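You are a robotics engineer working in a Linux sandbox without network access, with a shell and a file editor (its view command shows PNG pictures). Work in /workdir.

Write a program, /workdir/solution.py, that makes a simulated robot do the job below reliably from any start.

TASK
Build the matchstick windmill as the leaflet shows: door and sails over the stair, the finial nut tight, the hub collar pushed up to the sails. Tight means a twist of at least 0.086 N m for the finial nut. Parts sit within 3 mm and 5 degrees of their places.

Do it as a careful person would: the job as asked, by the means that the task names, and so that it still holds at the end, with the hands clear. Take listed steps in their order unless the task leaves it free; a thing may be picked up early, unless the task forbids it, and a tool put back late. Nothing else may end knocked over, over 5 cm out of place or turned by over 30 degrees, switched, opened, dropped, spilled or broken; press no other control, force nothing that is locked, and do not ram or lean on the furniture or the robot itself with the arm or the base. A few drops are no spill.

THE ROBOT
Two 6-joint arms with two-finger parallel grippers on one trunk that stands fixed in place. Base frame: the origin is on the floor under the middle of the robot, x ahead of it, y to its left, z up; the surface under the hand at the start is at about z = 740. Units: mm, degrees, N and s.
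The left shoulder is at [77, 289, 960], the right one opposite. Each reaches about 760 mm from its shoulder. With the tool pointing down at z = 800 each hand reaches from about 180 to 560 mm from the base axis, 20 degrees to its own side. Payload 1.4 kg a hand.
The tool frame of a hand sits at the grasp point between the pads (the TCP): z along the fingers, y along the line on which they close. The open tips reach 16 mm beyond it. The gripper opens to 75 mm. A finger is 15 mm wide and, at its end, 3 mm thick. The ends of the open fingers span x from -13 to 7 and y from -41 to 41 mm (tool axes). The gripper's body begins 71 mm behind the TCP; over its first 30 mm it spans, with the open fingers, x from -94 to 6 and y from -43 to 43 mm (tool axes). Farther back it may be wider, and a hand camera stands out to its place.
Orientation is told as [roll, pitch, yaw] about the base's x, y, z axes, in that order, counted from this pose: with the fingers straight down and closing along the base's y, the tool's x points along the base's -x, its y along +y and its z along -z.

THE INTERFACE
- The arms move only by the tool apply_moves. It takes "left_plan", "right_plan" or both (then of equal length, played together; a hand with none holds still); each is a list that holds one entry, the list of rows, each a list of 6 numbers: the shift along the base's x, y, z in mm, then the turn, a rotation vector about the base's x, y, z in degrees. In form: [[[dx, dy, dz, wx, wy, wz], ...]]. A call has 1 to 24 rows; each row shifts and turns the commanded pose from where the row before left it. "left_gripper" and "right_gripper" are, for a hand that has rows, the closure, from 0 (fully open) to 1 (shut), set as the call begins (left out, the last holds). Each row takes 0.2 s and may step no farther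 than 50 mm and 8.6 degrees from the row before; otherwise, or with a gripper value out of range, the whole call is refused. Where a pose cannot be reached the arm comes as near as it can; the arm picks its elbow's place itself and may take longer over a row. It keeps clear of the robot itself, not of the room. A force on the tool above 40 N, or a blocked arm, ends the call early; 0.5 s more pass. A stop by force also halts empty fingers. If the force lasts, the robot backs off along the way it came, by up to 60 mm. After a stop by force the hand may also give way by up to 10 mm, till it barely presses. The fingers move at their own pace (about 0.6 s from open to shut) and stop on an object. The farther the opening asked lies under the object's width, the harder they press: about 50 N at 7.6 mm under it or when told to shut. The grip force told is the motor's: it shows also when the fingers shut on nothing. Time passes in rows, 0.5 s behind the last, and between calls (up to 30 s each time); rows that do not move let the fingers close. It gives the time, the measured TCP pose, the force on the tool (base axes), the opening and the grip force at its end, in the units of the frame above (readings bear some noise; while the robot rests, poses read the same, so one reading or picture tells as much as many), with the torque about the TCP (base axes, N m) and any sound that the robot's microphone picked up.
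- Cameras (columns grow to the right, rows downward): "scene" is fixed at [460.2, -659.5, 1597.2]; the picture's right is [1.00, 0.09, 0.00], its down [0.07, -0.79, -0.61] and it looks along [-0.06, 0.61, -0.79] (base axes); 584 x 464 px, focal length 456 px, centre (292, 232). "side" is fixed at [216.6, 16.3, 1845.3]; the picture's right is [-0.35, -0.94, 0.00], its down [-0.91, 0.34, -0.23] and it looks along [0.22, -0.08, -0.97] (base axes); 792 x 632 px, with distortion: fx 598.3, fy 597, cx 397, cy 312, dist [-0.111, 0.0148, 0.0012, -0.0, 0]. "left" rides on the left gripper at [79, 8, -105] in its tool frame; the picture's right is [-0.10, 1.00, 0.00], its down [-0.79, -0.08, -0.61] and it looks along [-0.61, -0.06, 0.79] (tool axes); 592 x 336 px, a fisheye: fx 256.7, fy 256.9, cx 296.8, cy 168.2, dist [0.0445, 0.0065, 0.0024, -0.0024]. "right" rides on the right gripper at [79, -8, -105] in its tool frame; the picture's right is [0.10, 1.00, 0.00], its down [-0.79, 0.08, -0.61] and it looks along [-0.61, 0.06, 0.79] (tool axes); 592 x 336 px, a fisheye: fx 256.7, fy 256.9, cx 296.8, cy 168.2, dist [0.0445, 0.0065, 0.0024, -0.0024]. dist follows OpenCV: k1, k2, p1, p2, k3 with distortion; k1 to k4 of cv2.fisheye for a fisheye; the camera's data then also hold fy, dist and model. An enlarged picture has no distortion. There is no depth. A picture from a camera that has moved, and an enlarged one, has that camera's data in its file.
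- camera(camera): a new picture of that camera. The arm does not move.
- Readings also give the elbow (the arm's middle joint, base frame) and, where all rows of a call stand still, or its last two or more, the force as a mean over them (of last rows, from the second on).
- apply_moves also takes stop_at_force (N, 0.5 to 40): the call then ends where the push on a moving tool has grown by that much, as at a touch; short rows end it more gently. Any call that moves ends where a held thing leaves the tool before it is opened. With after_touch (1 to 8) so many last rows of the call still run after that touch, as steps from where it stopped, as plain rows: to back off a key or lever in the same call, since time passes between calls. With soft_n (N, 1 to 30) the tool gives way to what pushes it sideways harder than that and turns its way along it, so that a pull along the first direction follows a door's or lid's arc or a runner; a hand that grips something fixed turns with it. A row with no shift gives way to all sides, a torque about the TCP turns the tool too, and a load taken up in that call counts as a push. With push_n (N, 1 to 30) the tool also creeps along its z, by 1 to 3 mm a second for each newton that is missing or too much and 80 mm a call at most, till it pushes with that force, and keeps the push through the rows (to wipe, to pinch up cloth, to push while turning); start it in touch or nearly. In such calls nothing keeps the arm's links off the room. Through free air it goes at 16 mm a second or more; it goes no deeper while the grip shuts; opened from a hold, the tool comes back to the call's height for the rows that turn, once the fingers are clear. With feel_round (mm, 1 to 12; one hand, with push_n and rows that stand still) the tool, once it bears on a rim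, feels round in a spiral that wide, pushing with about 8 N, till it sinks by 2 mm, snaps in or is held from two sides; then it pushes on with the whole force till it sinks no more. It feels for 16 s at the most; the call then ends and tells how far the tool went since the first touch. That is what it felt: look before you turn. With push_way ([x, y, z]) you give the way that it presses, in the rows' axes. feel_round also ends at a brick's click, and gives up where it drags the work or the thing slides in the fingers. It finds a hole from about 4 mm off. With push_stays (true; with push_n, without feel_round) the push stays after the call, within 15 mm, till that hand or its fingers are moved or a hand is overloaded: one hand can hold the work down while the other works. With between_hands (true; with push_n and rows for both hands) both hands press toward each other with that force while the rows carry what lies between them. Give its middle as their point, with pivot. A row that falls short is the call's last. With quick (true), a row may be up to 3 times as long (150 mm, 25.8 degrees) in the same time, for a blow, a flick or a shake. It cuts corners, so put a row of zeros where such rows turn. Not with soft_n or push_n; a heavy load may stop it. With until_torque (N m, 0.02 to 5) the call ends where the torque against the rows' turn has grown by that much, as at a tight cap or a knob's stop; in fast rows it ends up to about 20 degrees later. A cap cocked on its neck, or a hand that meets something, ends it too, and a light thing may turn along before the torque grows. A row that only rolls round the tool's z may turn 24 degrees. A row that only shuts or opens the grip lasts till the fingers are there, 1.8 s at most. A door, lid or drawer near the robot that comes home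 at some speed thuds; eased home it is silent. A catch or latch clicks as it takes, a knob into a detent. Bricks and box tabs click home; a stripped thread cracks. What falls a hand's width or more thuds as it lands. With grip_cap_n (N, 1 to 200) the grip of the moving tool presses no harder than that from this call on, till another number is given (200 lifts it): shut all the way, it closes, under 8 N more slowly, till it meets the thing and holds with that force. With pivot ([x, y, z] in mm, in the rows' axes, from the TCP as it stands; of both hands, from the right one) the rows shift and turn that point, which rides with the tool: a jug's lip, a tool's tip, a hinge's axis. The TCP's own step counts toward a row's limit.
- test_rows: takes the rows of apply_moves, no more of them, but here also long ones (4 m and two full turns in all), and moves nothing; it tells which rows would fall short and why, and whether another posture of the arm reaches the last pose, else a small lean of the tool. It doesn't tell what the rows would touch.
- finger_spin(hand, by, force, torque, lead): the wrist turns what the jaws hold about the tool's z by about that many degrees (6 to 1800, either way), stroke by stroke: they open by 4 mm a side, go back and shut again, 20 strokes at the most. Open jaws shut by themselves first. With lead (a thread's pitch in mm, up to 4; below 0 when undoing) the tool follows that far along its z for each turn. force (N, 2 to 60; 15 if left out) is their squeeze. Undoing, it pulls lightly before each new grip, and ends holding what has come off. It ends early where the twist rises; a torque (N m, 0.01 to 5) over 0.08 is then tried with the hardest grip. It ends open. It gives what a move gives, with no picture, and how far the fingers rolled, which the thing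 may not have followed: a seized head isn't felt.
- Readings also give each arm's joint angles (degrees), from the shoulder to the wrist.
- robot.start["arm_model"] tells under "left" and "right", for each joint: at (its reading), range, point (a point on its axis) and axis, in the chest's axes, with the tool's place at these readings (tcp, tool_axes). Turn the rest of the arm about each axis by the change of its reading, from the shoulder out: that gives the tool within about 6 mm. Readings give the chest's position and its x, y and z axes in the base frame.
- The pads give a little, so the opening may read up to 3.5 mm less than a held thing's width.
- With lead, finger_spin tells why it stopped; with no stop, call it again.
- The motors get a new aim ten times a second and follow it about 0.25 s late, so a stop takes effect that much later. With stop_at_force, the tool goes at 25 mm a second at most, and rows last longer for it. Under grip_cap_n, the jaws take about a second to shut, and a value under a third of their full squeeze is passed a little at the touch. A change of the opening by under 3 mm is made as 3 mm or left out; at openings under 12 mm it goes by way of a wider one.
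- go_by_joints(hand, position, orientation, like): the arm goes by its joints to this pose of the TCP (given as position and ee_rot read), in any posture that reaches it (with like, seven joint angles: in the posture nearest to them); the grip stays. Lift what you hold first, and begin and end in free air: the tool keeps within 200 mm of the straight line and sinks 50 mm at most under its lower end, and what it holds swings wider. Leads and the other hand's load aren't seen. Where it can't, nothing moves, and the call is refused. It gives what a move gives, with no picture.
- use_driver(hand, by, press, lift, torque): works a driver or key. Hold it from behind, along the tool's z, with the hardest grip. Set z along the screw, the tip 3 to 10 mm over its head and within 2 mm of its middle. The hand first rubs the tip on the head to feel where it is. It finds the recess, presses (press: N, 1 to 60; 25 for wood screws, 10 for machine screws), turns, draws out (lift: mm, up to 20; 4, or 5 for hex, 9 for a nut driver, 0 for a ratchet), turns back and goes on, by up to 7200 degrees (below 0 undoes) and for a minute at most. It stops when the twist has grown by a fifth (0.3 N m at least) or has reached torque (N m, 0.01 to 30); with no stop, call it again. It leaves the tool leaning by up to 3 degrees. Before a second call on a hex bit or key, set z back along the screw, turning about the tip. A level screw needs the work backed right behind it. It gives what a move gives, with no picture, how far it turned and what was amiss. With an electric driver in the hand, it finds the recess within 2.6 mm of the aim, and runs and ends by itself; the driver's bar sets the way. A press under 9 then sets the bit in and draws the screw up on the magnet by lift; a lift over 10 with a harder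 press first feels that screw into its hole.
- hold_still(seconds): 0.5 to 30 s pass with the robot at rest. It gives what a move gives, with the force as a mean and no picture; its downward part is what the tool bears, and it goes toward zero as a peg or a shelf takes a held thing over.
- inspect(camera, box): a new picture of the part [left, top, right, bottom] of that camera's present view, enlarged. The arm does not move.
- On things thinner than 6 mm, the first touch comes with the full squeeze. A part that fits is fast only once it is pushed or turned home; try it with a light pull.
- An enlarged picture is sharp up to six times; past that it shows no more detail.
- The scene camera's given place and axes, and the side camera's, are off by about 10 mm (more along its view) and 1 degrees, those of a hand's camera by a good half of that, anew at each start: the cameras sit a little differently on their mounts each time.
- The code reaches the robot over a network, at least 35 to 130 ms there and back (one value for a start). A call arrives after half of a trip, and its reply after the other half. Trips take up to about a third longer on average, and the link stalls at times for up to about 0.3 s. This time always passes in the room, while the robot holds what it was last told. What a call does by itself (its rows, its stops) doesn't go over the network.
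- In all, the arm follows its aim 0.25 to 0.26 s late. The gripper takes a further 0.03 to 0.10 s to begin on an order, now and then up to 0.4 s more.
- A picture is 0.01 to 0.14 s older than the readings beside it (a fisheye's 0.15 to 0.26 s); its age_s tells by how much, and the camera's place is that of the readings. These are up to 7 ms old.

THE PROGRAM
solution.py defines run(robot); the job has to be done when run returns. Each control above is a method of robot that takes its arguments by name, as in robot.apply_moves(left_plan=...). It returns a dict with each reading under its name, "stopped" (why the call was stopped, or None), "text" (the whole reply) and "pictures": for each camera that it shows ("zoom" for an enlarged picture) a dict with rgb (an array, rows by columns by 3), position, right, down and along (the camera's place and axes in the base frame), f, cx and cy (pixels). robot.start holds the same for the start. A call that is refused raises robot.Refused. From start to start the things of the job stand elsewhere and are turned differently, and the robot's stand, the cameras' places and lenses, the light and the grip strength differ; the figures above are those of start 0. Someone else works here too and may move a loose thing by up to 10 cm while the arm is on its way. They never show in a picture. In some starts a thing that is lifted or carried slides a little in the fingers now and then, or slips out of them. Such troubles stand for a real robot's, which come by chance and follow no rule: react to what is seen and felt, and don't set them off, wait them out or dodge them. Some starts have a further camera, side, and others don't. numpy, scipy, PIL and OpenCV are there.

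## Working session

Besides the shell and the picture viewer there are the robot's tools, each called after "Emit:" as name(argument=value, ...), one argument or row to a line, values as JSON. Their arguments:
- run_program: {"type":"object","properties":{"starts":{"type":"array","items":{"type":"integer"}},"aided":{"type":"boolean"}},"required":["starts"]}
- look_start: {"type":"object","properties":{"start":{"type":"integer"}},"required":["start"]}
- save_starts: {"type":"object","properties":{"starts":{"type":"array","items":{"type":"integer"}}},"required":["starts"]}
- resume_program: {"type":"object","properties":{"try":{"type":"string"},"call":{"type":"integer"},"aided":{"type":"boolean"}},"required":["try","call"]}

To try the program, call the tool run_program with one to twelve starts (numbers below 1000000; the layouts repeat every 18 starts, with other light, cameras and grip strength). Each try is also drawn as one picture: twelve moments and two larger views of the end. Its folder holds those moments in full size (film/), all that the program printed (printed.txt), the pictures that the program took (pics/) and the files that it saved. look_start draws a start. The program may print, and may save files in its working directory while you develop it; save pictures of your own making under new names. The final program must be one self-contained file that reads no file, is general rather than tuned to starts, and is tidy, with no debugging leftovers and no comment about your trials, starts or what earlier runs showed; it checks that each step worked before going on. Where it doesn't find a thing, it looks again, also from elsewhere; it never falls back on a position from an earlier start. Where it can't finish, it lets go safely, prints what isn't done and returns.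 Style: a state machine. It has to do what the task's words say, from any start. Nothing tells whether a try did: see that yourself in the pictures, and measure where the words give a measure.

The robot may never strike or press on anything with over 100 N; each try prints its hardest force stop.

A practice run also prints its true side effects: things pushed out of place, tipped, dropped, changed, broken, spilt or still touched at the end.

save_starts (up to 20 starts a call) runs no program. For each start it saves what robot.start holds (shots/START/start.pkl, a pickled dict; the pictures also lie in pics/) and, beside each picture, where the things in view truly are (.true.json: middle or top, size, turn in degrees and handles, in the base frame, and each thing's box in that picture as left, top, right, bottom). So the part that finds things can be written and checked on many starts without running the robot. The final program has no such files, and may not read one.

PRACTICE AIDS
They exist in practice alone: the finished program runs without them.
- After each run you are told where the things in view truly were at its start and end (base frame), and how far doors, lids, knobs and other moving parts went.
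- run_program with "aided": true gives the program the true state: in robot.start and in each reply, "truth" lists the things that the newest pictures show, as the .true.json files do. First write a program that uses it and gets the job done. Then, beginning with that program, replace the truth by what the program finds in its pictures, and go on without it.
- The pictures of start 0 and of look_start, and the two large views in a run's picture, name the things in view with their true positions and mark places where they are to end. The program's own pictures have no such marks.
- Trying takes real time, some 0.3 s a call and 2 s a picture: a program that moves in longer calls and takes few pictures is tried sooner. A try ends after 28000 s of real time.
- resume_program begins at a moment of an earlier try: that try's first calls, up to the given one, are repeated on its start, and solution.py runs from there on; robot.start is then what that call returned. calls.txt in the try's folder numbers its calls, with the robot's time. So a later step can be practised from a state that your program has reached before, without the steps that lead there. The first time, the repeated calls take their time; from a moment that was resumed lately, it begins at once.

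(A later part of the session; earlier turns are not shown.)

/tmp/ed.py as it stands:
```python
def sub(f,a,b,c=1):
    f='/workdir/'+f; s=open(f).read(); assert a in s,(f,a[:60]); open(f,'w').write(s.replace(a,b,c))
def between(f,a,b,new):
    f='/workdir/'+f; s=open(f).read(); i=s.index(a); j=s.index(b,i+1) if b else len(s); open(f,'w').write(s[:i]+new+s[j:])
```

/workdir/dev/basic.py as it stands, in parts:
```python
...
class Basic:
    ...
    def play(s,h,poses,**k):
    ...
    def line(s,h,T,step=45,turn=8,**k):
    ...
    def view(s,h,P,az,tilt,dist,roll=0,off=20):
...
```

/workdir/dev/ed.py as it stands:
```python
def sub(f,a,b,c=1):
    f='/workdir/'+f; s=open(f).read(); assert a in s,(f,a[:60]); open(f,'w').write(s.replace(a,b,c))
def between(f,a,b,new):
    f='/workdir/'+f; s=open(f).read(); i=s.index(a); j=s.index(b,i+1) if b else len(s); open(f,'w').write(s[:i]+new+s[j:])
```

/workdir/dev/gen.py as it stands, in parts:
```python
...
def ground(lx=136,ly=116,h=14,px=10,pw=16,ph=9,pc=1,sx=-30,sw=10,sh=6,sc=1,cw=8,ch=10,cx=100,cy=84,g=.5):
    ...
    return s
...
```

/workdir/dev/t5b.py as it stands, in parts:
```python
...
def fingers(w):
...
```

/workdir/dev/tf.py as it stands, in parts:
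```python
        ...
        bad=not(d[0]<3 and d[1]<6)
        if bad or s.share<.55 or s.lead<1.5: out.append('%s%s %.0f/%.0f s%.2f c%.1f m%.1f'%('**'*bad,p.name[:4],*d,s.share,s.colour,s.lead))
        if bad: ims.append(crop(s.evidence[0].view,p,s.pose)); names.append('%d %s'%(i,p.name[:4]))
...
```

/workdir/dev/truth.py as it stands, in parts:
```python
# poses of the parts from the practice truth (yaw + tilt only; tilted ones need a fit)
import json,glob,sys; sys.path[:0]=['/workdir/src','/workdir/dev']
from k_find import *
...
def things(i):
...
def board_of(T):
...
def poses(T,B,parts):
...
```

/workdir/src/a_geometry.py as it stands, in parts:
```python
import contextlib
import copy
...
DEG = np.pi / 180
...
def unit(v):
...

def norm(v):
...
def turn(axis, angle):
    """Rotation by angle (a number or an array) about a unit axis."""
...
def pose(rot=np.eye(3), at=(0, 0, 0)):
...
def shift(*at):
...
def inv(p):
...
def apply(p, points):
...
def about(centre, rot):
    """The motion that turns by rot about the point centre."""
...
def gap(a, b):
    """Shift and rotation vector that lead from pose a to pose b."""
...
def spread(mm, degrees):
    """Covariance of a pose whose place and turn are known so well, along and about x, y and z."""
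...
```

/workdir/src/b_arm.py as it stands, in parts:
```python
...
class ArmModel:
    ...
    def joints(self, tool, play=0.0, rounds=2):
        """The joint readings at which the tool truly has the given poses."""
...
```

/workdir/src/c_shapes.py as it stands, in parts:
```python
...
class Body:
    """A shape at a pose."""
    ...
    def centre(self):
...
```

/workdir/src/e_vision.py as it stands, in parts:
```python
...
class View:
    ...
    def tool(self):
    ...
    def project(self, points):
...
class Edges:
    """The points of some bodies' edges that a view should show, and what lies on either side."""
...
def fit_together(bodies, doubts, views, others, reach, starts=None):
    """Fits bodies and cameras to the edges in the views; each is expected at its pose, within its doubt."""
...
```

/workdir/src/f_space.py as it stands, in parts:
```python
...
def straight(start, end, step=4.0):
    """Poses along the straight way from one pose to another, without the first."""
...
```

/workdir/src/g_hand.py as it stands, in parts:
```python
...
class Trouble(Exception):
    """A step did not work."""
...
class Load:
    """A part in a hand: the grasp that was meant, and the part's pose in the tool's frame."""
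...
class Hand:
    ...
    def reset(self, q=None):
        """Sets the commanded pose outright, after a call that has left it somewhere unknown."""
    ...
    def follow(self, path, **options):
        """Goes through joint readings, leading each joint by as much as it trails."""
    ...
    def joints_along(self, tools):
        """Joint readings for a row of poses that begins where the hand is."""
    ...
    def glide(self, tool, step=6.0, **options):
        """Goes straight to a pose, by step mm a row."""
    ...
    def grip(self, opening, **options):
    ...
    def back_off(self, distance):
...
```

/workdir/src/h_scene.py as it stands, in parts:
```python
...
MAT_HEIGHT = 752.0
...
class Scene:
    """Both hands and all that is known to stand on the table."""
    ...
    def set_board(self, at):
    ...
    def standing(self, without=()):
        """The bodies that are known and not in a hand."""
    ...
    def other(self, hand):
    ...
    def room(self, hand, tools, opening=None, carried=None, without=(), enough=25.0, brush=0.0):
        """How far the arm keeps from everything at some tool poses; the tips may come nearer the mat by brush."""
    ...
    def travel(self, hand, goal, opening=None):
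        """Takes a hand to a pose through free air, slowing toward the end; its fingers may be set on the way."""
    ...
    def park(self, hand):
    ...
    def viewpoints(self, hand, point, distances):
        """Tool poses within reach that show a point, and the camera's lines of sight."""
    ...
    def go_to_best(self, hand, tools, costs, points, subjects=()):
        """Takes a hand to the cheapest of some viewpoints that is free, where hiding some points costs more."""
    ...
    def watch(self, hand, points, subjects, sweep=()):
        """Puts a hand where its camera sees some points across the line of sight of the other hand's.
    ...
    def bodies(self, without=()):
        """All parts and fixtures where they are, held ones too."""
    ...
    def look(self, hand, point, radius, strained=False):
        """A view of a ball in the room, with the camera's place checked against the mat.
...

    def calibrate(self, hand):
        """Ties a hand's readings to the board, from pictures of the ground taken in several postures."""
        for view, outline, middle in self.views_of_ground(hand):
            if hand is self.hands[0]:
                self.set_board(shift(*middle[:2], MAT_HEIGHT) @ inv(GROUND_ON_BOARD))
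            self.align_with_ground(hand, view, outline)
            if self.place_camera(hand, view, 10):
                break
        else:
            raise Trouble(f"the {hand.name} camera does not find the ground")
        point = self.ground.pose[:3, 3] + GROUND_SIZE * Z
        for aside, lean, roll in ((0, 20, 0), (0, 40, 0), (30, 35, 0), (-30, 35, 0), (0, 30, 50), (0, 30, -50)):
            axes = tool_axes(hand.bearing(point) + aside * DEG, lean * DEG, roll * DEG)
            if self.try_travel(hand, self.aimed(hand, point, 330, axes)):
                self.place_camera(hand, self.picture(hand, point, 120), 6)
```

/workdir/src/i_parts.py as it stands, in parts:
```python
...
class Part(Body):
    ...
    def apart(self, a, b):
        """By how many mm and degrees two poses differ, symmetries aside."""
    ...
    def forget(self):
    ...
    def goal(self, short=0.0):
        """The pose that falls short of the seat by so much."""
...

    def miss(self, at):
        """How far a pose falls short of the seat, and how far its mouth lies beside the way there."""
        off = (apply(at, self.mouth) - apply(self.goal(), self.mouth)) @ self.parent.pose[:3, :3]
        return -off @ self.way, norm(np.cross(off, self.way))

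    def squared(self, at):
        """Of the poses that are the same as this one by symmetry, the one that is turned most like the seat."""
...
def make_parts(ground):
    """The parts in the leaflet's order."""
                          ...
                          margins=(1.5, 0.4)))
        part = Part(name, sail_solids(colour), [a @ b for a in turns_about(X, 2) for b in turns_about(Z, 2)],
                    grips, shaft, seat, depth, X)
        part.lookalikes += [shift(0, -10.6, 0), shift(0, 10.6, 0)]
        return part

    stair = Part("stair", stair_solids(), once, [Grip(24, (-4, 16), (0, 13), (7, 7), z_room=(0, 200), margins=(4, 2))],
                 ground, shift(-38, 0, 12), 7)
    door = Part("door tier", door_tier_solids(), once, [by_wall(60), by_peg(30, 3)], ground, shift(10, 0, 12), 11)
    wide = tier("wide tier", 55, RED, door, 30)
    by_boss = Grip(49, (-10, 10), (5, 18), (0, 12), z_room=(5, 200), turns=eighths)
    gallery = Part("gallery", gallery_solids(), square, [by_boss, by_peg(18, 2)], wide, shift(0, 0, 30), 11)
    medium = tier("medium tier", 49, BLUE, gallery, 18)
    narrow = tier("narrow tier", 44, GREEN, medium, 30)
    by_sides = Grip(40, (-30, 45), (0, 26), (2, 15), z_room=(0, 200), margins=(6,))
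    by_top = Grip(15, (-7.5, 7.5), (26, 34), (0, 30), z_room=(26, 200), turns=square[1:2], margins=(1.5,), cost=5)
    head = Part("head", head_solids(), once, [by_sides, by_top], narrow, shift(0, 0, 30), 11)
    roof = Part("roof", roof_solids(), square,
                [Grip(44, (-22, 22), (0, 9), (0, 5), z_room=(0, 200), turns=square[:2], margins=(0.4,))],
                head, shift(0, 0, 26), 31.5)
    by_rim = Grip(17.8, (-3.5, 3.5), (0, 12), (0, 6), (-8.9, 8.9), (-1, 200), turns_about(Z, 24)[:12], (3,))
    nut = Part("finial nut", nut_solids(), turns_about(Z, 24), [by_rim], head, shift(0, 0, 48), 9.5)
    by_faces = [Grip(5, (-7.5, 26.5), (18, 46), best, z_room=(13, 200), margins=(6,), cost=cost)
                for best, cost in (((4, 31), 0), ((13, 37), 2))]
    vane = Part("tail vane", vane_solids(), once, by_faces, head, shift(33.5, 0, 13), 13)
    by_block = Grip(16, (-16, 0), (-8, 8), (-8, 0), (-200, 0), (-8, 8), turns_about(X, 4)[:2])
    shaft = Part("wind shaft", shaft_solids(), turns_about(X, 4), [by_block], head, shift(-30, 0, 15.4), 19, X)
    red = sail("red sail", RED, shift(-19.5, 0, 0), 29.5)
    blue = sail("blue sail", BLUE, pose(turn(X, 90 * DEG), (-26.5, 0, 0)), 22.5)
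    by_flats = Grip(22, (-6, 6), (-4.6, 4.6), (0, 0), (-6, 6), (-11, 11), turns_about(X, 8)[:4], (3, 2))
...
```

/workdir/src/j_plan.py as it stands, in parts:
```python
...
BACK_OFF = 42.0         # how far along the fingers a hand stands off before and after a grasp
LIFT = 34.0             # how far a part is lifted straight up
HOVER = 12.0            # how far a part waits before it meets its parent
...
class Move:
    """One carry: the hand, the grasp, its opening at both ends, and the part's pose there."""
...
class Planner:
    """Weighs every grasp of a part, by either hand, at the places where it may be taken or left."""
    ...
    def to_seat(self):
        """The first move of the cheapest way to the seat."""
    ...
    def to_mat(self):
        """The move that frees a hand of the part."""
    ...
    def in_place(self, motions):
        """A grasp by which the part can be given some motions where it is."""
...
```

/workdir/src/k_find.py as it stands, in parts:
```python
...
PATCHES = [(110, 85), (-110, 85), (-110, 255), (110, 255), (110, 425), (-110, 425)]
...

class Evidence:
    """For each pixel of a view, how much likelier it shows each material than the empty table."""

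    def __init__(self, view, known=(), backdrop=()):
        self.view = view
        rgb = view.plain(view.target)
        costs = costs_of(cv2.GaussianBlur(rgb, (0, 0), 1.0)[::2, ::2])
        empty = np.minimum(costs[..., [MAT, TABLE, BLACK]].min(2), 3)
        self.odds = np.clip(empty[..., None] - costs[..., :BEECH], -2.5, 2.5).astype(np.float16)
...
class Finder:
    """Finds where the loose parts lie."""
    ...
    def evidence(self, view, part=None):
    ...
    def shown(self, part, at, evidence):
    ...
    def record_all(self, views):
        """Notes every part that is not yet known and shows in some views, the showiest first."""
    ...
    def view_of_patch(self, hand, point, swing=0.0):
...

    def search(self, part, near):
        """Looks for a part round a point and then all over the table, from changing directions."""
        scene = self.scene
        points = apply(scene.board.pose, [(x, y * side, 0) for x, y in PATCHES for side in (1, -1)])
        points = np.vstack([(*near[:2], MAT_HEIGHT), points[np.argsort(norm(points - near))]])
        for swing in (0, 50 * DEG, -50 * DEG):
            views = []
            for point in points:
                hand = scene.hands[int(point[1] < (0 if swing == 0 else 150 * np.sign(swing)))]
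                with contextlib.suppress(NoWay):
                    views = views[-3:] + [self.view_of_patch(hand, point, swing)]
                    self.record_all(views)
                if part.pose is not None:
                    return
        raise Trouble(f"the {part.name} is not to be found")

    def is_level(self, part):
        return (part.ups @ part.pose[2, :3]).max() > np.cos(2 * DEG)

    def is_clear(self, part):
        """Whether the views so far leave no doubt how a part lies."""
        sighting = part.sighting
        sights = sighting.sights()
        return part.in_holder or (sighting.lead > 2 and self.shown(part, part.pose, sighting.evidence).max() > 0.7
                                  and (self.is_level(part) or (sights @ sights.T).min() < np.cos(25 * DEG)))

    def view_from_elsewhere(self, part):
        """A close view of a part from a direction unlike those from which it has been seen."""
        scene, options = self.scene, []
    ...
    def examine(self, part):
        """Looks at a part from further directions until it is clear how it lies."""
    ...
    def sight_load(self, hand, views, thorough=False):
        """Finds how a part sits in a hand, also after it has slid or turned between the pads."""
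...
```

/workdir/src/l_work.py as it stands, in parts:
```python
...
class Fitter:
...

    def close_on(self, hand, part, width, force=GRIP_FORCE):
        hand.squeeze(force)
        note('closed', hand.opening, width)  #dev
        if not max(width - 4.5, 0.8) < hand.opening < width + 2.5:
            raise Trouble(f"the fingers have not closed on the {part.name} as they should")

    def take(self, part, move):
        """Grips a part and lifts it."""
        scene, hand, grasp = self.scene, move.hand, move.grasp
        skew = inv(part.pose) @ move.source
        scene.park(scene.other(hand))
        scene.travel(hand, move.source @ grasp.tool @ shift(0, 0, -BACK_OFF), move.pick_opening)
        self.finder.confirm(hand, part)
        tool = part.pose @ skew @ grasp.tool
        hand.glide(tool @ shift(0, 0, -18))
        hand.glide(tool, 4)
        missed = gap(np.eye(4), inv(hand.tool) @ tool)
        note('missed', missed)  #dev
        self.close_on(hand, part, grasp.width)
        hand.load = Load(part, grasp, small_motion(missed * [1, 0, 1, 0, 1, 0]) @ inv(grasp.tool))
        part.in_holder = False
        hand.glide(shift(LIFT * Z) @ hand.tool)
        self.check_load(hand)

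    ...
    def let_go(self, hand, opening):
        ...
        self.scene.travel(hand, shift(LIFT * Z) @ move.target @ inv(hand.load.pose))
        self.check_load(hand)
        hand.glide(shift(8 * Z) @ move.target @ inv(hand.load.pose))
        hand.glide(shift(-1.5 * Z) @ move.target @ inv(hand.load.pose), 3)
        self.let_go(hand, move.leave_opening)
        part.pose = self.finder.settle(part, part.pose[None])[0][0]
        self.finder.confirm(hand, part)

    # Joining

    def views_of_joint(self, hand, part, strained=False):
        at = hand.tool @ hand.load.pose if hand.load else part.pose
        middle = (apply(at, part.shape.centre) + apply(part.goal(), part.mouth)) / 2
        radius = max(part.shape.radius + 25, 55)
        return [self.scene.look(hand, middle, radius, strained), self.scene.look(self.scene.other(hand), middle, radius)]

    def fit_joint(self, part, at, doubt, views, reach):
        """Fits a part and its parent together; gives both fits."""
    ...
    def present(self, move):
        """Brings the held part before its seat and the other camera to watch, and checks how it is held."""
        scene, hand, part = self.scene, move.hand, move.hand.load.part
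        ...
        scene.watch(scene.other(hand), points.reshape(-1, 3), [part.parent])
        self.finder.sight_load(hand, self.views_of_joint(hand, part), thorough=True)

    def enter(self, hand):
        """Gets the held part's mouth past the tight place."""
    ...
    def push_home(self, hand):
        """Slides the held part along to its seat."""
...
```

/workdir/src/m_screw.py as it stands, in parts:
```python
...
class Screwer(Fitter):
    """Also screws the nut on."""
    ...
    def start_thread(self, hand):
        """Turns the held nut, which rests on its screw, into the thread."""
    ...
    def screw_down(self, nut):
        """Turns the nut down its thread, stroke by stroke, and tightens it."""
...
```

```bash
cd /workdir && export OMP_NUM_THREADS=1 OPENBLAS_NUM_THREADS=1 && cat >> src/m_screw.py <<'E'

    # The whole mill

    def survey_mill(self, hands, strained=False):
        """Fits all built parts from where some hands are; gives the parts that are not seen in their places."""
        scene, built = self.scene, [part for part in self.scene.parts if part.built]
        top = max(part.centre[2] + part.shape.radius for part in built)
        middle = np.r_[scene.ground.pose[:2, 3], (top + MAT_HEIGHT) / 2]
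        views = [scene.look(hand, middle, (top - MAT_HEIGHT) / 2 + 25, strained and hand is hands[0]) for hand in hands]
        fits = fit_together(built, [spread([2, 2, 0.7], [1, 1, 4])] * len(built), views, scene.standing(built), 4)
        note('mill', built, fits, views)  #dev
        for part, fit in zip(built, fits):
            if fit.share > 0.3:
                part.pose = fit.pose
        return [part for part, fit in zip(built, fits) if fit.share <= 0.3]

    def face_mill(self):
        """Puts both cameras where they see the whole mill."""
        scene, built = self.scene, [part for part in self.scene.parts if part.built]
        points = np.array([part.centre for part in built] + [scene.ground.pose[:3, 3]])
        for hand in scene.hands:
            scene.park(hand)
        for hand in scene.hands:
            tools, sights = scene.viewpoints(hand, points.mean(0), (300, 360, 420))
            wanted = turn(Z, -hand.side * 50 * DEG) @ (0.87, 0, -0.5)
            scene.go_to_best(hand, tools, 4 * norm(unit(sights) - wanted) + norm(sights) / 300, points, built)

    def next_twist(self, tower):
        """The turn of the tower's top that takes its lowest part that is turned too far toward its place."""
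        yaws = np.array([gap(part.place(), part.pose)[5] for part in tower])
        note('yaws', yaws / DEG)  #dev
        wrong = np.abs(yaws) > np.radians([3.3] * (len(tower) - 1) + [1.1])
        return -yaws[wrong.argmax()] if wrong.any() else 0.0

    def straighten(self, tower, handle):
        """Turns the tower's parts back into line. Each joint has some play, and the upper ones give first."""
        scene, yaw = self.scene, gap(tower[-1].place(), tower[-1].pose)[5]
        for k, part in enumerate(tower[:-1]):
            if abs(gap(part.place(), part.pose)[5] - yaw) > 6 * DEG * (len(tower) - 1 - k):
                part.pose = about(part.pose[:3, 3], turn(Z, yaw * (k + 1) / len(tower))) @ part.place()
        self.face_mill()
        self.survey_mill(scene.hands)
        if not self.next_twist(tower):
            return
        axis, yaw = tower[-1].pose[:3, 3], gap(tower[-1].place(), tower[-1].pose)[5]
        motions = [about(axis, turn(Z, -share * yaw - beyond * np.sign(yaw) * DEG))
                   for share, beyond in ((0.5, 0), (1, 0), (1, min(abs(yaw) / DEG, 10)))]
        move = Planner(scene, handle).in_place(motions)
        hand, watcher = move.hand, scene.other(move.hand)
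        scene.park(watcher)
        scene.travel(hand, handle.pose @ move.grasp.tool @ shift(0, 0, -BACK_OFF), move.pick_opening)
        scene.watch(watcher, np.array([part.centre for part in tower]), tower,
                    [motion @ handle.pose @ move.grasp.tool for motion in motions])
        self.survey_mill([hand, watcher])
        self.reach_in(hand, handle.pose @ move.grasp.tool)
        self.close_on(hand, handle, move.grasp.width, 12)
        held = inv(hand.tool) @ handle.pose
        for _ in range(14):
            angle = np.clip(self.next_twist(tower), -7 * DEG, 7 * DEG)
            if not angle:
                break
            hand.glide(about(axis, turn(Z, angle)) @ pose(handle.pose[:3, :3], axis + handle.seat[:3, 3]) @ inv(held), 3)
            scene.move(tower[-1], about(axis, turn(Z, angle)) @ tower[-1].pose)
            self.survey_mill([hand, watcher], strained=True)
        hand.grip(move.leave_opening)
        hand.back_off(BACK_OFF)
        self.survey_mill([hand, watcher])
E
cat > src/n_job.py <<'E'
from m_screw import *

# ----------------------------------------------------------------------------
# The job, as a state machine: each state does one step and gives the next state
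# ----------------------------------------------------------------------------

SETBACKS_ALLOWED = 9    # for each part


class Job:
    def __init__(self, robot):
        self.scene = Scene(robot)
        self.parts = self.scene.parts = make_parts(self.scene.ground)
        self.finder = Finder(self.scene)
        self.worker = Screwer(self.scene, self.finder)
        named = {part.name: part for part in self.parts}
        self.roof, self.nut = named["roof"], named["finial nut"]
        self.tower = self.parts[self.parts.index(named["door tier"]):self.parts.index(self.roof)]
        self.part, self.move, self.shunned = None, None, []
        self.done, self.setbacks = set(), collections.Counter()

    def run(self, state=None):
        state = state or self.choose
        while state:
            note('state', self, state)  #dev
            try:
                state = state()
            except (Trouble, self.scene.robot.Refused) as trouble:
                print(f"setback: {trouble}")
                note('trouble', trouble)  #dev
                self.setbacks[self.part] += 1
                if state == self.give_up:
                    break
                state = self.recover if self.setbacks[self.part] <= SETBACKS_ALLOWED else self.give_up
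        self.report()

    def choose(self):
        """Picks the first step that is not done."""
        for hand in self.scene.hands:
            if hand.load:
                return self.plan
        for step in ("calibrate", "survey"):
            if step not in self.done:
                return getattr(self, step)
        for part in self.parts:
            if part is not self.part:
                self.shunned = [] if not part.built else self.shunned
            if not part.built:
                self.part = part
                return self.locate
            for step in ("tighten", "straighten") if part is self.nut else ():
                if step not in self.done:
                    return getattr(self, step)
        return self.inspect

    def calibrate(self):
        for hand in self.scene.hands:
            if len(hand.model.sightings) < 3:
                self.scene.calibrate(hand)
            self.scene.park(hand)
        self.done.add("calibrate")
        return self.choose

    def survey(self):
        self.finder.survey()
        for part in self.parts:
            if part.pose is None:
                with contextlib.suppress(NotFound):
                    self.finder.search(part, swings=[40 * DEG])
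        self.scene.keep_out = [self.scene.surroundings]
        self.done.add("survey")
        return self.choose

    def locate(self):
        if self.part.pose is None:
            self.finder.search(self.part)
        self.finder.examine(self.part)
        return self.plan

    def plan(self):
        planner = Planner(self.scene, self.part, self.shunned)
        self.move = planner.to_seat()
        note('plan', planner, self.move)  #dev
        if not self.move.hand.load:
            return self.take
        return self.present if self.move.final else self.set_down

    def take(self):
        self.worker.take(self.part, self.move)
        return self.plan

    def set_down(self):
        self.worker.set_down(self.move)
        return self.plan

    def present(self):
        hand = self.move.hand
        meant = self.worker.present(self.move)
        mm, degrees = self.part.apart(meant, hand.load.pose)
        return self.join if mm < 3 and degrees < 8 else self.plan

    def join(self):
        hand, part = self.move.hand, self.part
        self.worker.enter(hand)
        if part is self.nut:
            self.worker.start_thread(hand)
        else:
            self.worker.push_home(hand)
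        self.worker.let_go(hand, self.move.leave_opening)
        return self.check_seat

    def check_seat(self):
        part = self.part
        part.pose = part.squared(part.pose)
        short = self.worker.check_seat(self.move.hand, part)
        if short > (part.gate - 1.5 if part is self.nut else 1.5):
            raise Trouble(f"the {part.name} is {short:.1f} mm short of its seat")
        part.built = True
        return self.choose

    def tighten(self):
        self.worker.screw_down(self.nut)
        self.done.add("tighten")
        return self.choose

    def straighten(self):
        self.worker.straighten(self.tower, self.roof)
        self.done.add("straighten")
        return self.choose

    def inspect(self):
        self.worker.face_mill()
        self.worker.survey_mill(self.scene.hands)
        self.done.add("inspect")
        return self.finish

    def recover(self):
        """Gets the hands clear after a setback."""
        if self.move:
            self.shunned.append((self.move.hand, self.move.grasp))
        for hand in self.scene.hands:
            self.worker.get_clear(hand)
        return self.choose

    def give_up(self):
        for hand in self.scene.hands:
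            self.worker.get_clear(hand)
            if hand.load:
                self.worker.set_down(Planner(self.scene, hand.load.part).to_mat())
        return self.finish

    def finish(self):
        for hand in self.scene.hands:
            self.scene.park(hand)

    def report(self):
        undone = [f"the {part.name} is not on" for part in self.parts if not part.built]
        undone += ["the finial nut is not tight"] * ("tighten" not in self.done)
        print("not done: " + "; ".join(undone) if undone else "the windmill is built")


def run(robot):
    Job(robot).run()
E
python3 - <<'E'
import sys; sys.path.insert(0,'/workdir/dev')
from ed import *
sub('src/a_geometry.py','import contextlib','import collections\nimport contextlib')
sub('src/i_parts.py','''    def miss(self, at):''','''    def place(self):
        """The pose in a mill that is built without any play."""
        return (self.parent.place() if isinstance(self.parent, Part) else self.parent.pose) @ self.seat

    def miss(self, at):''')
sub('src/k_find.py','''class Evidence:''','''class NotFound(Trouble):
    """A search has not shown a part."""


class Evidence:''')
between('src/k_find.py','    def search(self','    def is_level','''    def search(self, part, swings=(0, 50 * DEG, -50 * DEG)):
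        """Looks for a part round where it was last and then all over the table, from changing directions."""
        scene = self.scene
        points = apply(scene.board.pose, [(x, y * side, 0) for side in (1, -1) for x, y in PATCHES])
        if part.last_place is not None:
            points = np.vstack([(*part.last_place[:2], MAT_HEIGHT), points[np.argsort(norm(points - part.last_place))]])
        for swing in swings:
            views = []
            for point in points:
                hand = scene.hands[int(point[1] < 150 * np.sign(swing))]
                with contextlib.suppress(NoWay):
                    views = views[-3:] + [self.view_of_patch(hand, point, swing)]
                    self.record_all(views)
                if part.pose is not None:
                    return
        raise NotFound(f"the {part.name} is not to be found")

''')
sub('src/k_find.py','''        sighting = part.sighting
        sights = sighting.sights()
        return part.in_holder or (sighting.lead > 2 and self.shown(part, part.pose, sighting.evidence).max() > 0.7
                                  and (self.is_level(part) or (sights @ sights.T).min() < np.cos(25 * DEG)))
''','''        sighting = part.sighting
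        if sighting is None or part.in_holder:
            return True
        sights = sighting.sights()
        return (sighting.lead > 2 and self.shown(part, part.pose, sighting.evidence).max() > 0.7
                and (self.is_level(part) or (sights @ sights.T).min() < np.cos(25 * DEG)))
''')
sub('src/l_work.py','''        hand.glide(tool @ shift(0, 0, -18))
        hand.glide(tool, 4)
        missed''','''        self.reach_in(hand, tool)
        missed''')
sub('src/l_work.py','''    def close_on(''','''    def reach_in(self, hand, tool):
        """Goes from the stand-off to a grasp: first into line, then along the fingers."""
        near = tool @ shift(0, 0, -20)
        hand.follow(hand.joints_along(np.vstack([straight(hand.tool, near, 6), straight(near, tool, 4)])))

    def close_on(''')
sub('src/l_work.py','''        part.in_holder = False
''','''        part.in_holder, part.sighting = False, None
''')
sub('src/l_work.py','''        self.finder.sight_load(hand, self.views_of_joint(hand, part), thorough=True)
''','''        meant = hand.load.pose
        self.finder.sight_load(hand, self.views_of_joint(hand, part), thorough=True)
        return meant
''')
sub('src/l_work.py','''    # Joining
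''','''    def get_clear(self, hand):
        """Takes a hand away from what it touches; it keeps a part that it carries."""
        hand.reset()
        if hand.load and hand.opening < max(hand.load.grasp.width - 6, 0.8):
            hand.load.part.pose = hand.tool @ hand.load.pose
            hand.load.part.forget()
            hand.load = None
        if hand.load:
            part, at = hand.load.part, hand.tool @ hand.load.pose
            short, aside = part.miss(at)
            if short < part.depth + 6 and aside < 10:
                hand.glide(part.goal(part.depth + HOVER) @ inv(part.goal(short)) @ hand.tool, 3)
            elif apply(at, part.shape.corners)[:, 2].min() < MAT_HEIGHT + 20:
                hand.glide(shift(LIFT * Z) @ hand.tool)
            return
        if hand.reply[f"{hand.name}_grasp_force"] > 3:
            hand.grip(hand.opening + 14)
        if self.scene.room(hand, hand.tool[None])[0] < 12:
            hand.back_off(30)

    # Joining
''')
E
cp dev/exp.py dev/exp_old.py
cat > dev/exp.py <<'E'
import sys,os,pickle,time,re,builtins,traceback; sys.path[:0]=['/workdir/src','/workdir/dev']
from n_job import *
import truth as TR
np.set_printoptions(precision=1, suppress=True, linewidth=170)
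def fmt(g): return '[%.1f %.1f %.1f|%.1f %.1f %.1f]'%(*g[:3],*(g[3:]/DEG))
KNOWN=re.compile(r'^(t:|left_|right_|chest |(left|right) joints allow)')
class G: rec=None; log=None; job=None; t0=time.time(); stop=None; pics=True; last=None; ev=[]
def w(*a):
    if G.log is None: G.log=open('log.txt','w',buffering=1) if '/runs/' in os.getcwd() else sys.stdout
    print(G.rec.n if G.rec else '',*a,file=G.log)
class Rec:
    def __init__(s,robot,n=0): s.robot=robot; s.n=n; s.start=robot.start; s.Refused=robot.Refused; G.rec=s
    def __getattr__(s,name):
        f=getattr(s.robot,name)
        def call(**k):
            r=f(**k); s.n+=1; s.last=r
            x=[l for l in r['text'].split('\n') if l.strip() and not KNOWN.match(l)]
            if name not in('inspect','camera') and (x or r['stopped']): w('  <%s> %s'%(name,' '.join(x)[:170]))
            return r
        return call
def overlay(view,bodies,others,name):
    if not G.pics or not G.rec: return
    im=view.rgb.copy(); e=Edges(view,bodies,list(others)+view.screens)
    for u in view.project(e.points): cv2.circle(im,tuple((u*8).round().astype(int)),5,(0,255,255),-1,cv2.LINE_AA,3)
    os.makedirs('o',exist_ok=True); cv2.imwrite('o/%04d_%s.jpg'%(G.rec.n,name),im[::-1,::-1,::-1],[1,80])
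def cams(V): return 'cam '+' '.join('%.2f/%d'%(v.fit.share,v.fit.count) for v in V)
class Done(Exception): pass
def save(job,tag):
    S=job.scene; P=job.parts
    H=[{k:v for k,v in h.__dict__.items() if k not in('robot','load','lens','reply')} for h in S.hands]
    L=[h.load and (P.index(h.load.part),h.load.grasp,h.load.pose) for h in S.hands]
    R=[{k:v for k,v in h.reply.items() if k!='pictures'} for h in S.hands]; m=job.move
    d=dict(H=H,L=L,R=R,lens=[h.lens for h in S.hands],board=S.board.pose,ground=S.ground.pose,P=[(p.pose,p.built,p.in_holder,p.last_place) for p in P],done=job.done,n=G.rec.n,part=job.part and P.index(job.part),
           move=m and (S.hands.index(m.hand),m.grasp,(m.pick_opening,m.leave_opening),m.source,m.target,m.final))
    os.makedirs('ck',exist_ok=True)
    if not os.path.exists('ck/lens.pkl'): pickle.dump(d['lens'],open('ck/lens.pkl','wb'))
    del d['lens']; pickle.dump(d,open('ck/%04d_%s.pkl'%(G.rec.n,tag),'wb'))
class Fake:
    Refused=KeyError
    def __init__(s): s.start=pickle.load(open('/workdir/shots/0/start.pkl','rb'))
def load(run,n,robot=None):
    import glob; f=sorted(glob.glob(f'/workdir/runs/{run}/ck/{n:04d}_*.pkl'),key=os.path.getmtime)[0]; d=pickle.load(open(f,'rb')); lens=pickle.load(open(f'/workdir/runs/{run}/ck/lens.pkl','rb'))
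    job=Job(Fake()); S=job.scene; P=job.parts; rec=robot and Rec(robot,d['n']); S.robot=rec or S.robot; G.job=job
    for h,x,l,r,le in zip(S.hands,d['H'],d['L'],d['R'],lens):
        h.__dict__.update(x); h.robot=rec; h.reply=r; h.lens=le; h.load=l and Load(P[l[0]],l[1],l[2])
    S.set_board(d['board']); S.ground.pose=d['ground']; job.done=d['done']; job.part=None if d['part'] is None else P[d['part']]
    if 'survey' in job.done: S.keep_out=[S.surroundings]
    for p,x in zip(P,d['P']): p.pose,p.built,p.in_holder,p.last_place=x
    m=d['move']; job.move=m and Move(S.hands[m[0]],*m[1:])
    return job,getattr(job,f.split('_')[-1][:-4].replace('-','_'))
def note(kind,*a):
    S=G.job and G.job.scene
    if kind=='state':
        job,st=a; G.job=job; n=st.__name__
        if n!='choose':
            w('==',n,job.part.name if job.part else '','%.0fs'%(time.time()-G.t0)); G.last=n
            if G.rec: save(job,n.replace('_','-'))
        if G.stop and G.stop(job,n): raise Done
    elif kind=='trouble':
        tb=traceback.extract_tb(a[0].__traceback__); w('!!',a[0],'<'.join(t.name for t in tb[::-1][:5])); G.ev.append('%d %s: %s'%(G.rec.n,G.last,str(a[0])[:70]))
    elif kind=='seen':
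        p,s=a; w(' seen',p.name,(p.centre-S.board.pose[:3,3]) if S else '','up',p.pose[2,:3].round(2).tolist(),'s%.2f c%.1f lead %.1f n%d'%(s.share,s.colour,s.lead,len(s.evidence)))
        if S: overlay(s.evidence[0].view,[p],S.bodies([p]),'seen_'+p.name[:4])
    elif kind=='confirm':
        p,s=a; w(' confirm',fmt(gap(p.pose,s.pose)),'s%.2f c%.1f'%(s.share,s.colour),cams([s.evidence[0].view])); overlay(s.evidence[0].view,[Body(p.shape,s.pose)],S.bodies([p]),'confirm_'+p.name[:4])
    elif kind=='load':
        p,s,at,n=a; w(' load',fmt(gap(at,s.pose)),'s%.2f c%.1f n%d'%(s.share,s.colour,n),cams([e.view for e in s.evidence]))
        for k,e in enumerate(s.evidence): overlay(e.view,[Body(p.shape,s.pose)],S.bodies([p]),'load%d_'%k+p.name[:4])
    elif kind=='joint':
        p,at,(f,g),V=a; w(' joint own',fmt(gap(at,f.pose)),'%.2f'%f.share,'par',fmt(gap(p.parent.pose,g.pose)),'%.2f'%g.share,cams(V))
        for k,v in enumerate(V): overlay(v,[Body(p.shape,f.pose),Body(p.parent.shape,g.pose)],S.standing([p,p.parent]),'joint%d_'%k+p.name[:4])
    elif kind=='mill':
        B,F,V=a; w(' mill',' '.join('%s %.1f/%.1f(%.1f)'%(p.name[:3],norm(apply(p.place(),p.shape.centre)-apply(f.pose,p.shape.centre)),p.apart(p.place(),f.pose)[1],f.share) for p,f in zip(B,F)),cams(V))
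        for k,v in enumerate(V): overlay(v,[Body(p.shape,f.pose) for p,f in zip(B,F)],S.standing(B),'mill%d'%k)
    elif kind=='plan':
        pl,m=a; T=m.target@m.grasp.tool; w(' plan',''.join('LR'[h] for _,h,_ in pl.legs),'cost %.1f'%pl.cost,'w',m.grasp.width,'open',m.pick_opening,m.leave_opening,'lean %.0f'%(np.arccos(-T[2,2])/DEG),'q',(m.hand.model.joints(T)/DEG).round())
    elif kind=='missed': w(' missed',fmt(a[0]))
    elif kind=='push': w(' push %.1f rocked'%a[0],fmt(a[1]),a[2])
    elif kind=='seat': w(' seat %.1f aside %.1f abs'%a[1:],fmt(gap(a[0].place(),a[0].pose)))
    else: w(' '+kind,*[round(float(x),1) if isinstance(x,(float,np.floating)) else x for x in a])
builtins.note=note
def start_no(): return int(re.search(r'start(\d+)',os.getcwd()).group(1))
def seed(S,i):
    T=TR.things(i); B=TR.board_of(T); Q=TR.poses(T,B,S.parts); off=S.board.pose@inv(shift(*B,752))
    for p in S.parts: p.pose=off@Q[p.name] if p.name in Q else None
def drive(robot,resume=None,stop=None,before=None):
    G.stop=stop
    try:
        if resume: job,state=load(*resume,robot)
        else: job=Job(Rec(robot)); state=None
        G.job=job
        if before: state=before(job) or state
        job.run(state)
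    except Done: print('stopped at',G.last,job.part and job.part.name)
    except Exception: t=traceback.format_exc(); w(t); print(''.join(t.splitlines(True)[-5:]))
    print('calls',G.rec.n,'%.0fs'%(time.time()-G.t0))
E
cat > solution.py <<'E'
import sys; sys.path.insert(0,'/workdir/dev')
from exp import *
def run(robot): drive(robot)
E
python3 - <<'E'
import sys; sys.path.insert(0,'/workdir/dev')
from exp import *
j=Job(Fake()); print([p.name for p in j.tower])
E
```

```text
['door tier', 'wide tier', 'gallery', 'medium tier', 'narrow tier', 'head']
```

Emit:
run_program(
  starts=[0,1,8,13],
)

```text
start 0: the program ran to its end; ended at 521 s after 351 calls; force stops 0; side effects: none; picture: runs/037_start0/film.png
truly, at the start (base frame, mm): door tier middle [522.0, 294.0, 772.0], turned -36.0 degrees; wide tier middle [306.0, 31.0, 768.0], turned -115.0 degrees; mill gallery middle [343.0, 188.0, 766.0], turned 92.0 degrees; medium tier middle [562.0, 138.0, 772.0], turned -32.0 degrees; narrow tier middle [513.0, 434.0, 772.0], turned -128.0 degrees; door stair middle [599.0, 263.0, 758.0], turned -99.0 degrees; mill head middle [529.0, -172.0, 781.0], turned -40.0 degrees; mill roof middle [594.0, -401.0, 759.0], turned 0.0 degrees; tail vane middle [543.0, -335.0, 778.0], turned -90.0 degrees; wind shaft middle [401.0, -110.0, 760.0], turned -90.0 degrees; sail arm middle [493.0, -302.0, 764.0], turned -94.0 degrees; sail arm middle [374.0, -245.0, 818.0], turned 178.0 degrees; hub collar middle [374.0, -340.0, 763.0], turned -90.0 degrees; finial nut middle [557.0, -95.0, 761.0], turned -7.0 degrees; rubbing cork middle [319.0, -532.0, 771.0], turned -90.0 degrees; burnisher middle [389.0, -532.0, 779.0], turned -90.0 degrees
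truly, at the end (base frame, mm): door tier middle [499.0, 31.0, 784.0], turned -89.0 degrees; wide tier middle [499.0, 31.0, 814.0], turned -89.0 degrees; mill gallery middle [499.0, 30.0, 838.0], turned 91.0 degrees; medium tier middle [499.0, 30.0, 862.0], turned 1.0 degrees; narrow tier middle [499.0, 30.0, 892.0], turned -179.0 degrees; door stair middle [451.0, 31.0, 770.0], turned -90.0 degrees; mill head middle [507.0, 31.0, 931.0], turned -89.0 degrees; mill roof middle [594.0, -401.0, 759.0], turned 0.0 degrees; tail vane middle [543.0, -335.0, 778.0], turned -90.0 degrees; wind shaft middle [401.0, -110.0, 760.0], turned -90.0 degrees; sail arm middle [493.0, -302.0, 764.0], turned -94.0 degrees; sail arm middle [376.0, -245.0, 818.0], turned -180.0 degrees; hub collar middle [374.0, -340.0, 763.0], turned -90.0 degrees; finial nut middle [557.0, -98.0, 760.0], turned -90.0 degrees; beech block middle [584.0, -545.0, 754.0], turned -90.0 degrees; stain bottle middle [464.0, -532.0, 778.0], turned -90.0 degrees
    ~~~~~~~~~~~~~~~~~~~^^^^^^^^^^^
  File "/workdir/src/k_find.py", line 300, in examine
    sighting = self.identify(part, [new] + part.sighting.evidence[:4] * stayed, part.centre)
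                                           ~~~~~~~~~~~~~~~~~~~~~~~~~~~^~~~~~~~
TypeError: can't multiply sequence by non-int of type 'numpy.bool'

calls 351 518s

start 1: the program ran to its end; ended at 183 s after 116 calls; force stops 0; side effects: none; picture: runs/037_start1/film.png
truly, at the start (base frame, mm): door tier middle [329.0, 268.0, 772.0], turned -16.0 degrees; wide tier middle [306.0, 130.0, 768.0], turned -59.0 degrees; mill gallery middle [566.0, 171.0, 766.0], turned -178.0 degrees; medium tier middle [455.0, 230.0, 772.0], turned 174.0 degrees; narrow tier middle [514.0, 413.0, 772.0], turned -40.0 degrees; door stair middle [347.0, 380.0, 758.0], turned 103.0 degrees; mill head middle [306.0, -56.0, 778.0], turned 100.0 degrees; mill roof middle [363.0, -163.0, 763.0], turned -71.0 degrees; tail vane middle [543.0, -335.0, 778.0], turned -90.0 degrees; wind shaft middle [400.0, -110.0, 760.0], turned -90.0 degrees; sail arm middle [539.0, -220.0, 764.0], turned -11.0 degrees; sail arm middle [374.0, -245.0, 818.0], turned -6.0 degrees; hub collar middle [374.0, -340.0, 763.0], turned -90.0 degrees; finial nut middle [467.0, -102.0, 761.0], turned 18.0 degrees; windmill kit board middle [474.0, 30.0, 759.0], turned -90.0 degrees; mill ground middle [489.0, 30.0, 763.0], turned -90.0 degrees
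truly, at the end (base frame, mm): door tier middle [329.0, 268.0, 772.0], turned -16.0 degrees; wide tier middle [306.0, 130.0, 768.0], turned -59.0 degrees; mill gallery middle [566.0, 171.0, 766.0], turned -178.0 degrees; medium tier middle [455.0, 230.0, 772.0], turned 174.0 degrees; narrow tier middle [514.0, 413.0, 772.0], turned -40.0 degrees; door stair middle [450.0, 30.0, 770.0], turned -90.0 degrees; mill head middle [306.0, -56.0, 778.0], turned 100.0 degrees; mill roof middle [363.0, -163.0, 763.0], turned -71.0 degrees; tail vane middle [543.0, -335.0, 778.0], turned -90.0 degrees; wind shaft middle [400.0, -110.0, 760.0], turned -90.0 degrees; sail arm middle [539.0, -220.0, 764.0], turned -11.0 degrees; sail arm middle [374.0, -245.0, 818.0], turned -6.0 degrees; hub collar middle [374.0, -340.0, 763.0], turned -90.0 degrees; finial nut middle [466.0, -98.0, 760.0], turned 101.0 degrees; windmill kit board middle [474.0, 30.0, 759.0], turned -90.0 degrees; mill ground middle [489.0, 30.0, 763.0], turned -90.0 degrees
    ~~~~~~~~~~~~~~~~~~~^^^^^^^^^^^
  File "/workdir/src/k_find.py", line 300, in examine
    sighting = self.identify(part, [new] + part.sighting.evidence[:4] * stayed, part.centre)
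                                           ~~~~~~~~~~~~~~~~~~~~~~~~~~~^~~~~~~~
TypeError: can't multiply sequence by non-int of type 'numpy.bool'

calls 116 190s

start 8: the program ran to its end; ended at 843 s after 509 calls; force stops 0; side effects: none; picture: runs/037_start8/film.png
truly, at the start (base frame, mm): door tier middle [338.0, 213.0, 772.0], turned 113.0 degrees; wide tier middle [442.0, 317.0, 772.0], turned -56.0 degrees; mill gallery middle [448.0, 430.0, 766.0], turned 123.0 degrees; medium tier middle [351.0, 120.0, 772.0], turned 105.0 degrees; narrow tier middle [521.0, 237.0, 772.0], turned 30.0 degrees; door stair middle [357.0, 335.0, 758.0], turned 143.0 degrees; mill head middle [621.0, -282.0, 781.0], turned 69.0 degrees; mill roof middle [510.0, -335.0, 763.0], turned 17.0 degrees; tail vane middle [543.0, -285.0, 778.0], turned -90.0 degrees; wind shaft middle [400.0, -60.0, 760.0], turned -90.0 degrees; sail arm middle [337.0, -5.0, 764.0], turned 104.0 degrees; sail arm middle [374.0, -195.0, 818.0], turned 17.0 degrees; hub collar middle [374.0, -290.0, 763.0], turned -90.0 degrees; finial nut middle [401.0, -329.0, 761.0], turned 139.0 degrees; windmill kit board middle [474.0, 80.0, 759.0], turned -90.0 degrees; mill ground middle [489.0, 80.0, 763.0], turned -90.0 degrees
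truly, at the end (base frame, mm): door tier middle [498.0, 80.0, 784.0], turned -90.0 degrees; wide tier middle [498.0, 80.0, 814.0], turned 0.0 degrees; mill gallery middle [498.0, 79.0, 838.0], turned 89.0 degrees; medium tier middle [498.0, 79.0, 862.0], turned 90.0 degrees; narrow tier middle [498.0, 80.0, 892.0], turned -1.0 degrees; door stair middle [451.0, 80.0, 770.0], turned -90.0 degrees; mill head middle [506.0, 80.0, 931.0], turned -91.0 degrees; mill roof middle [499.0, 80.0, 939.0], turned -1.0 degrees; tail vane middle [543.0, -285.0, 778.0], turned -90.0 degrees; wind shaft middle [400.0, -60.0, 760.0], turned -90.0 degrees; sail arm middle [337.0, -5.0, 764.0], turned 104.0 degrees; sail arm middle [374.0, -195.0, 818.0], turned 109.0 degrees; hub collar middle [374.0, -290.0, 763.0], turned -90.0 degrees; finial nut middle [403.0, -327.0, 760.0], turned 49.0 degrees; rubbing cork middle [319.0, -482.0, 771.0], turned -90.0 degrees; burnisher middle [389.0, -482.0, 779.0], turned -90.0 degrees
setback: the stair lies otherwise than was thought
setback: the right arm finds no free way
setback: the right arm finds no free way
setback: the right arm finds no free way
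setback: the roof sits beside its seat
setback: the roof is not where it was
    ~~~~~~~~~~~~~~~~~~~^^^^^^^^^^^
  File "/workdir/src/k_find.py", line 300, in examine
    sighting = self.identify(part, [new] + part.sighting.evidence[:4] * stayed, part.centre)
                                           ~~~~~~~~~~~~~~~~~~~~~~~~~~~^~~~~~~~
TypeError: can't multiply sequence by non-int of type 'numpy.bool'

calls 509 827s

start 13: the program ran to its end; ended at 144 s after 91 calls; force stops 0; side effects: none; picture: runs/037_start13/film.png
truly, at the start (base frame, mm): door tier middle [535.0, 192.0, 772.0], turned 157.0 degrees; wide tier middle [307.0, 519.0, 768.0], turned -30.0 degrees; mill gallery middle [306.0, 371.0, 766.0], turned 160.0 degrees; medium tier middle [335.0, 217.0, 772.0], turned 25.0 degrees; narrow tier middle [440.0, 278.0, 772.0], turned 59.0 degrees; door stair middle [406.0, 360.0, 758.0], turned -32.0 degrees; mill head middle [276.0, 100.0, 781.0], turned -7.0 degrees; mill roof middle [529.0, -160.0, 763.0], turned 149.0 degrees; tail vane middle [493.0, -285.0, 778.0], turned -90.0 degrees; wind shaft middle [350.0, -60.0, 760.0], turned -90.0 degrees; sail arm middle [327.0, -93.0, 764.0], turned -176.0 degrees; sail arm middle [324.0, -195.0, 818.0], turned -15.0 degrees; hub collar middle [324.0, -290.0, 763.0], turned -90.0 degrees; finial nut middle [257.0, -54.0, 749.0], turned 120.0 degrees; windmill kit board middle [424.0, 80.0, 759.0], turned -90.0 degrees; mill ground middle [439.0, 80.0, 763.0], turned -90.0 degrees
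truly, at the end (base frame, mm): door tier middle [535.0, 192.0, 772.0], turned 157.0 degrees; wide tier middle [307.0, 519.0, 768.0], turned -30.0 degrees; mill gallery middle [306.0, 371.0, 766.0], turned 160.0 degrees; medium tier middle [335.0, 217.0, 772.0], turned 25.0 degrees; narrow tier middle [440.0, 278.0, 772.0], turned 59.0 degrees; door stair middle [401.0, 81.0, 770.0], turned -90.0 degrees; mill head middle [276.0, 100.0, 781.0], turned -7.0 degrees; mill roof middle [529.0, -160.0, 763.0], turned 149.0 degrees; tail vane middle [493.0, -285.0, 778.0], turned -90.0 degrees; wind shaft middle [350.0, -60.0, 760.0], turned -90.0 degrees; sail arm middle [327.0, -93.0, 764.0], turned -176.0 degrees; sail arm middle [324.0, -195.0, 818.0], turned -14.0 degrees; hub collar middle [324.0, -290.0, 763.0], turned -90.0 degrees; finial nut middle [257.0, -54.0, 749.0], turned 120.0 degrees; mill ground middle [439.0, 80.0, 763.0], turned -90.0 degrees; windmill kit board middle [424.0, 80.0, 759.0], turned -90.0 degrees
    ~~~~~~~~~~~~~~~~~~~^^^^^^^^^^^
  File "/workdir/src/k_find.py", line 300, in examine
    sighting = self.identify(part, [new] + part.sighting.evidence[:4] * stayed, part.centre)
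                                           ~~~~~~~~~~~~~~~~~~~~~~~~~~~^~~~~~~~
TypeError: can't multiply sequence by non-int of type 'numpy.bool'

calls 91 143s
```

```bash
cd /workdir && sed -i 's/part.sighting.evidence\[:4\] \* stayed/part.sighting.evidence[:4 * stayed]/' src/k_find.py && grep -v "^[0-9]*  seen" runs/037_start8/log.txt | sed -n '3,32p' | cut -c1-150; echo ...; grep -n "!!" runs/037_start8/log.txt | cut -c1-170; sed -n '/locate roof/,$p' runs/037_start8/log.txt | head -44 | cut -c1-150
```

```text
79 == locate stair 138s
79 == plan stair 138s
79  plan L cost 19.6 w 24 open 40 40 lean 10 q [27. 50. 77. 45. 92. 27.]
79 == take stair 138s
85  confirm [-0.0 -0.1 -0.0|0.0 -0.0 -0.1] s0.99 c2.3 cam 0.78/54
86  missed [0.4 2.4 -3.2|-0.5 0.1 0.1]
87  closed 23.3 24
89  load [-5.3 -19.6 -17.9|-45.9 12.9 1.5] s0.85 c2.5 n5 cam 0.76/60
89 == plan stair 152s
89  plan LL cost 18.1 w 24 open None 40 lean 38 q [-55.  47. 100.  50.  54.  60.]
89 == set_down stair 152s
94  load [0.2 -1.6 0.6|-1.6 -0.3 -0.4] s0.65 c2.4 n1 cam 0.78/40
100  confirm [0.7 0.6 -0.0|-0.0 0.0 1.1] s0.05 c-1.0 cam 0.77/34
100 !! the stair lies otherwise than was thought confirm<set_down<set_down<run
100 == recover stair 173s
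102 == locate stair 174s
102 == plan stair 174s
102  plan L cost 10.2 w 24 open 40 40 lean 10 q [27. 50. 77. 45. 92. 27.]
102 == take stair 174s
106  confirm [0.6 0.4 -0.0|0.1 -0.0 0.2] s0.88 c2.2 cam 0.78/36
107  missed [-0.2 -1.9 -0.7|0.3 0.1 -0.1]
108  closed 23.3 24
111  load [1.7 -2.0 -0.1|-0.1 -0.3 0.1] s0.84 c2.4 n1 cam 0.72/29
111 == plan stair 184s
111  plan L cost 3.2 w 24 open None 40 lean 10 q [27. 51. 76. 45. 93. 27.]
111 == present stair 184s
117  load [-0.3 -0.1 0.0|-0.2 -0.0 0.2] s0.77 c2.2 n1 cam 0.91/317 0.94/244
117 == join stair 198s
120  joint own [-0.6 0.2 0.1|-0.2 0.2 0.0] 0.60 par [0.0 0.0 -0.0|-0.0 0.0 0.0] 0.94 cam 0.91/308 0.92/238
123  peck 0 2.0 7 [-2.1  0.9  1.2]
...
30:100 !! the stair lies otherwise than was thought confirm<set_down<set_down<run
173:315 !! the right arm finds no free way route<travel<set_down<set_down<run
178:317 !! the right arm finds no free way route<travel<set_down<set_down<run
183:319 !! the right arm finds no free way route<travel<set_down<set_down<run
247:445 !! the roof sits beside its seat check_seat<check_seat<run
254:452 !! the roof is not where it was confirm<take<take<run
375 == locate roof 626s
375 == plan roof 626s
375  plan R cost 10.9 w 44 open 60 60 lean 50 q [ 47.  45.  60.  38. 122.  41.]
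375 == take roof 626s
379  confirm [1.1 0.8 0.1|0.0 -0.1 -0.7] s0.72 c1.7 cam 0.89/8
380  missed [1.4 -0.7 -0.0|0.1 -0.1 0.3]
381  closed 43.7 44
383  load [-0.7 -0.4 0.3|0.0 -0.3 0.1] s1.00 c2.3 n1 cam 0.76/25
383 == plan roof 639s
383  plan R cost 7.6 w 44 open None 60 lean 49 q [ 47.  45.  58.  40. 122.  41.]
383 == present roof 639s
391  load [-1.1 -0.1 0.7|0.3 -0.6 0.3] s0.99 c2.2 n1 cam 0.00/0 0.84/38
391 == join roof 655s
394  joint own [0.3 -1.1 0.5|-0.1 0.2 0.1] 1.00 par [-0.4 1.3 -0.3|-0.2 -0.1 0.1] 0.84 cam 0.00/0 0.83/34
406  peck 0 24.2 22.5 [-0.4 -0.3  3. ]
409  joint own [-0.3 -0.1 -0.9|-0.1 -0.3 -0.4] 1.00 par [0.0 0.7 0.1|0.1 -0.1 0.4] 0.65 cam 0.00/0 0.83/49
417  peck 1 21.7 22.5 [-4.7 -5.6  0.7]
420  joint own [-0.5 0.4 -0.3|-0.0 0.1 0.3] 0.99 par [-0.1 0.1 -0.0|-0.2 -0.2 -0.3] 0.59 cam 0.00/0 0.67/35
435  peck 2 11.1 22.5 [-3.4 -3.5 -1.3]
437  joint own [-1.2 0.3 -0.4|-0.5 0.2 0.1] 0.97 par [-0.5 -0.4 -0.4|-0.2 0.0 -0.2] 0.80 cam 0.00/0 0.64/56
440  joint own [-0.2 0.5 0.2|0.4 -0.5 -0.1] 0.89 par [-1.2 0.2 -0.5|-0.1 0.1 -0.0] 0.93 cam 0.00/0 0.66/81
440  push 0.6 rocked [-1.2 0.2 -0.5|-0.1 0.1 -0.0] [4.  4.6 3.1]
442 == check_seat roof 724s
445  joint own [-1.8 -0.8 -0.2|-0.5 0.3 -0.3] 0.89 par [0.8 -0.5 -0.2|-0.0 0.2 -0.4] 0.57 cam 0.00/0 0.67/83
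445  seat 0.1 aside 3.3 abs [-3.4 0.6 -0.8|-0.3 -0.4 -0.5]
445 !! the roof sits beside its seat check_seat<check_seat<run
445 == recover roof 727s
447 == locate roof 728s
447 == plan roof 728s
447  plan L cost 3.3 w 44 open 60 60 lean 40 q [ 30.  25.  89.  31. 106.  24.]
447 == take roof 728s
452  confirm [5.1 -1.4 0.0|0.0 0.1 -0.1] s0.94 c2.2 cam 0.00/0
452 !! the roof is not where it was confirm<take<take<run
452 == recover roof 736s
454 == locate roof 737s
506  seen roof [ -6.5 540.   -0.9] up [-0.0, 0.0, 1.0] s0.48 c2.3 lead 1.4 n1
509 Traceback (most recent call last):
  File "/workdir/dev/exp.py", line 93, in drive
    job.run(state)
    ~~~~~~~^^^^^^^
  File "/workdir/src/n_job.py", line 27, in run
    state = state()
  File "/workdir/src/n_job.py", line 77, in locate
    self.finder.examine(self.part)
```

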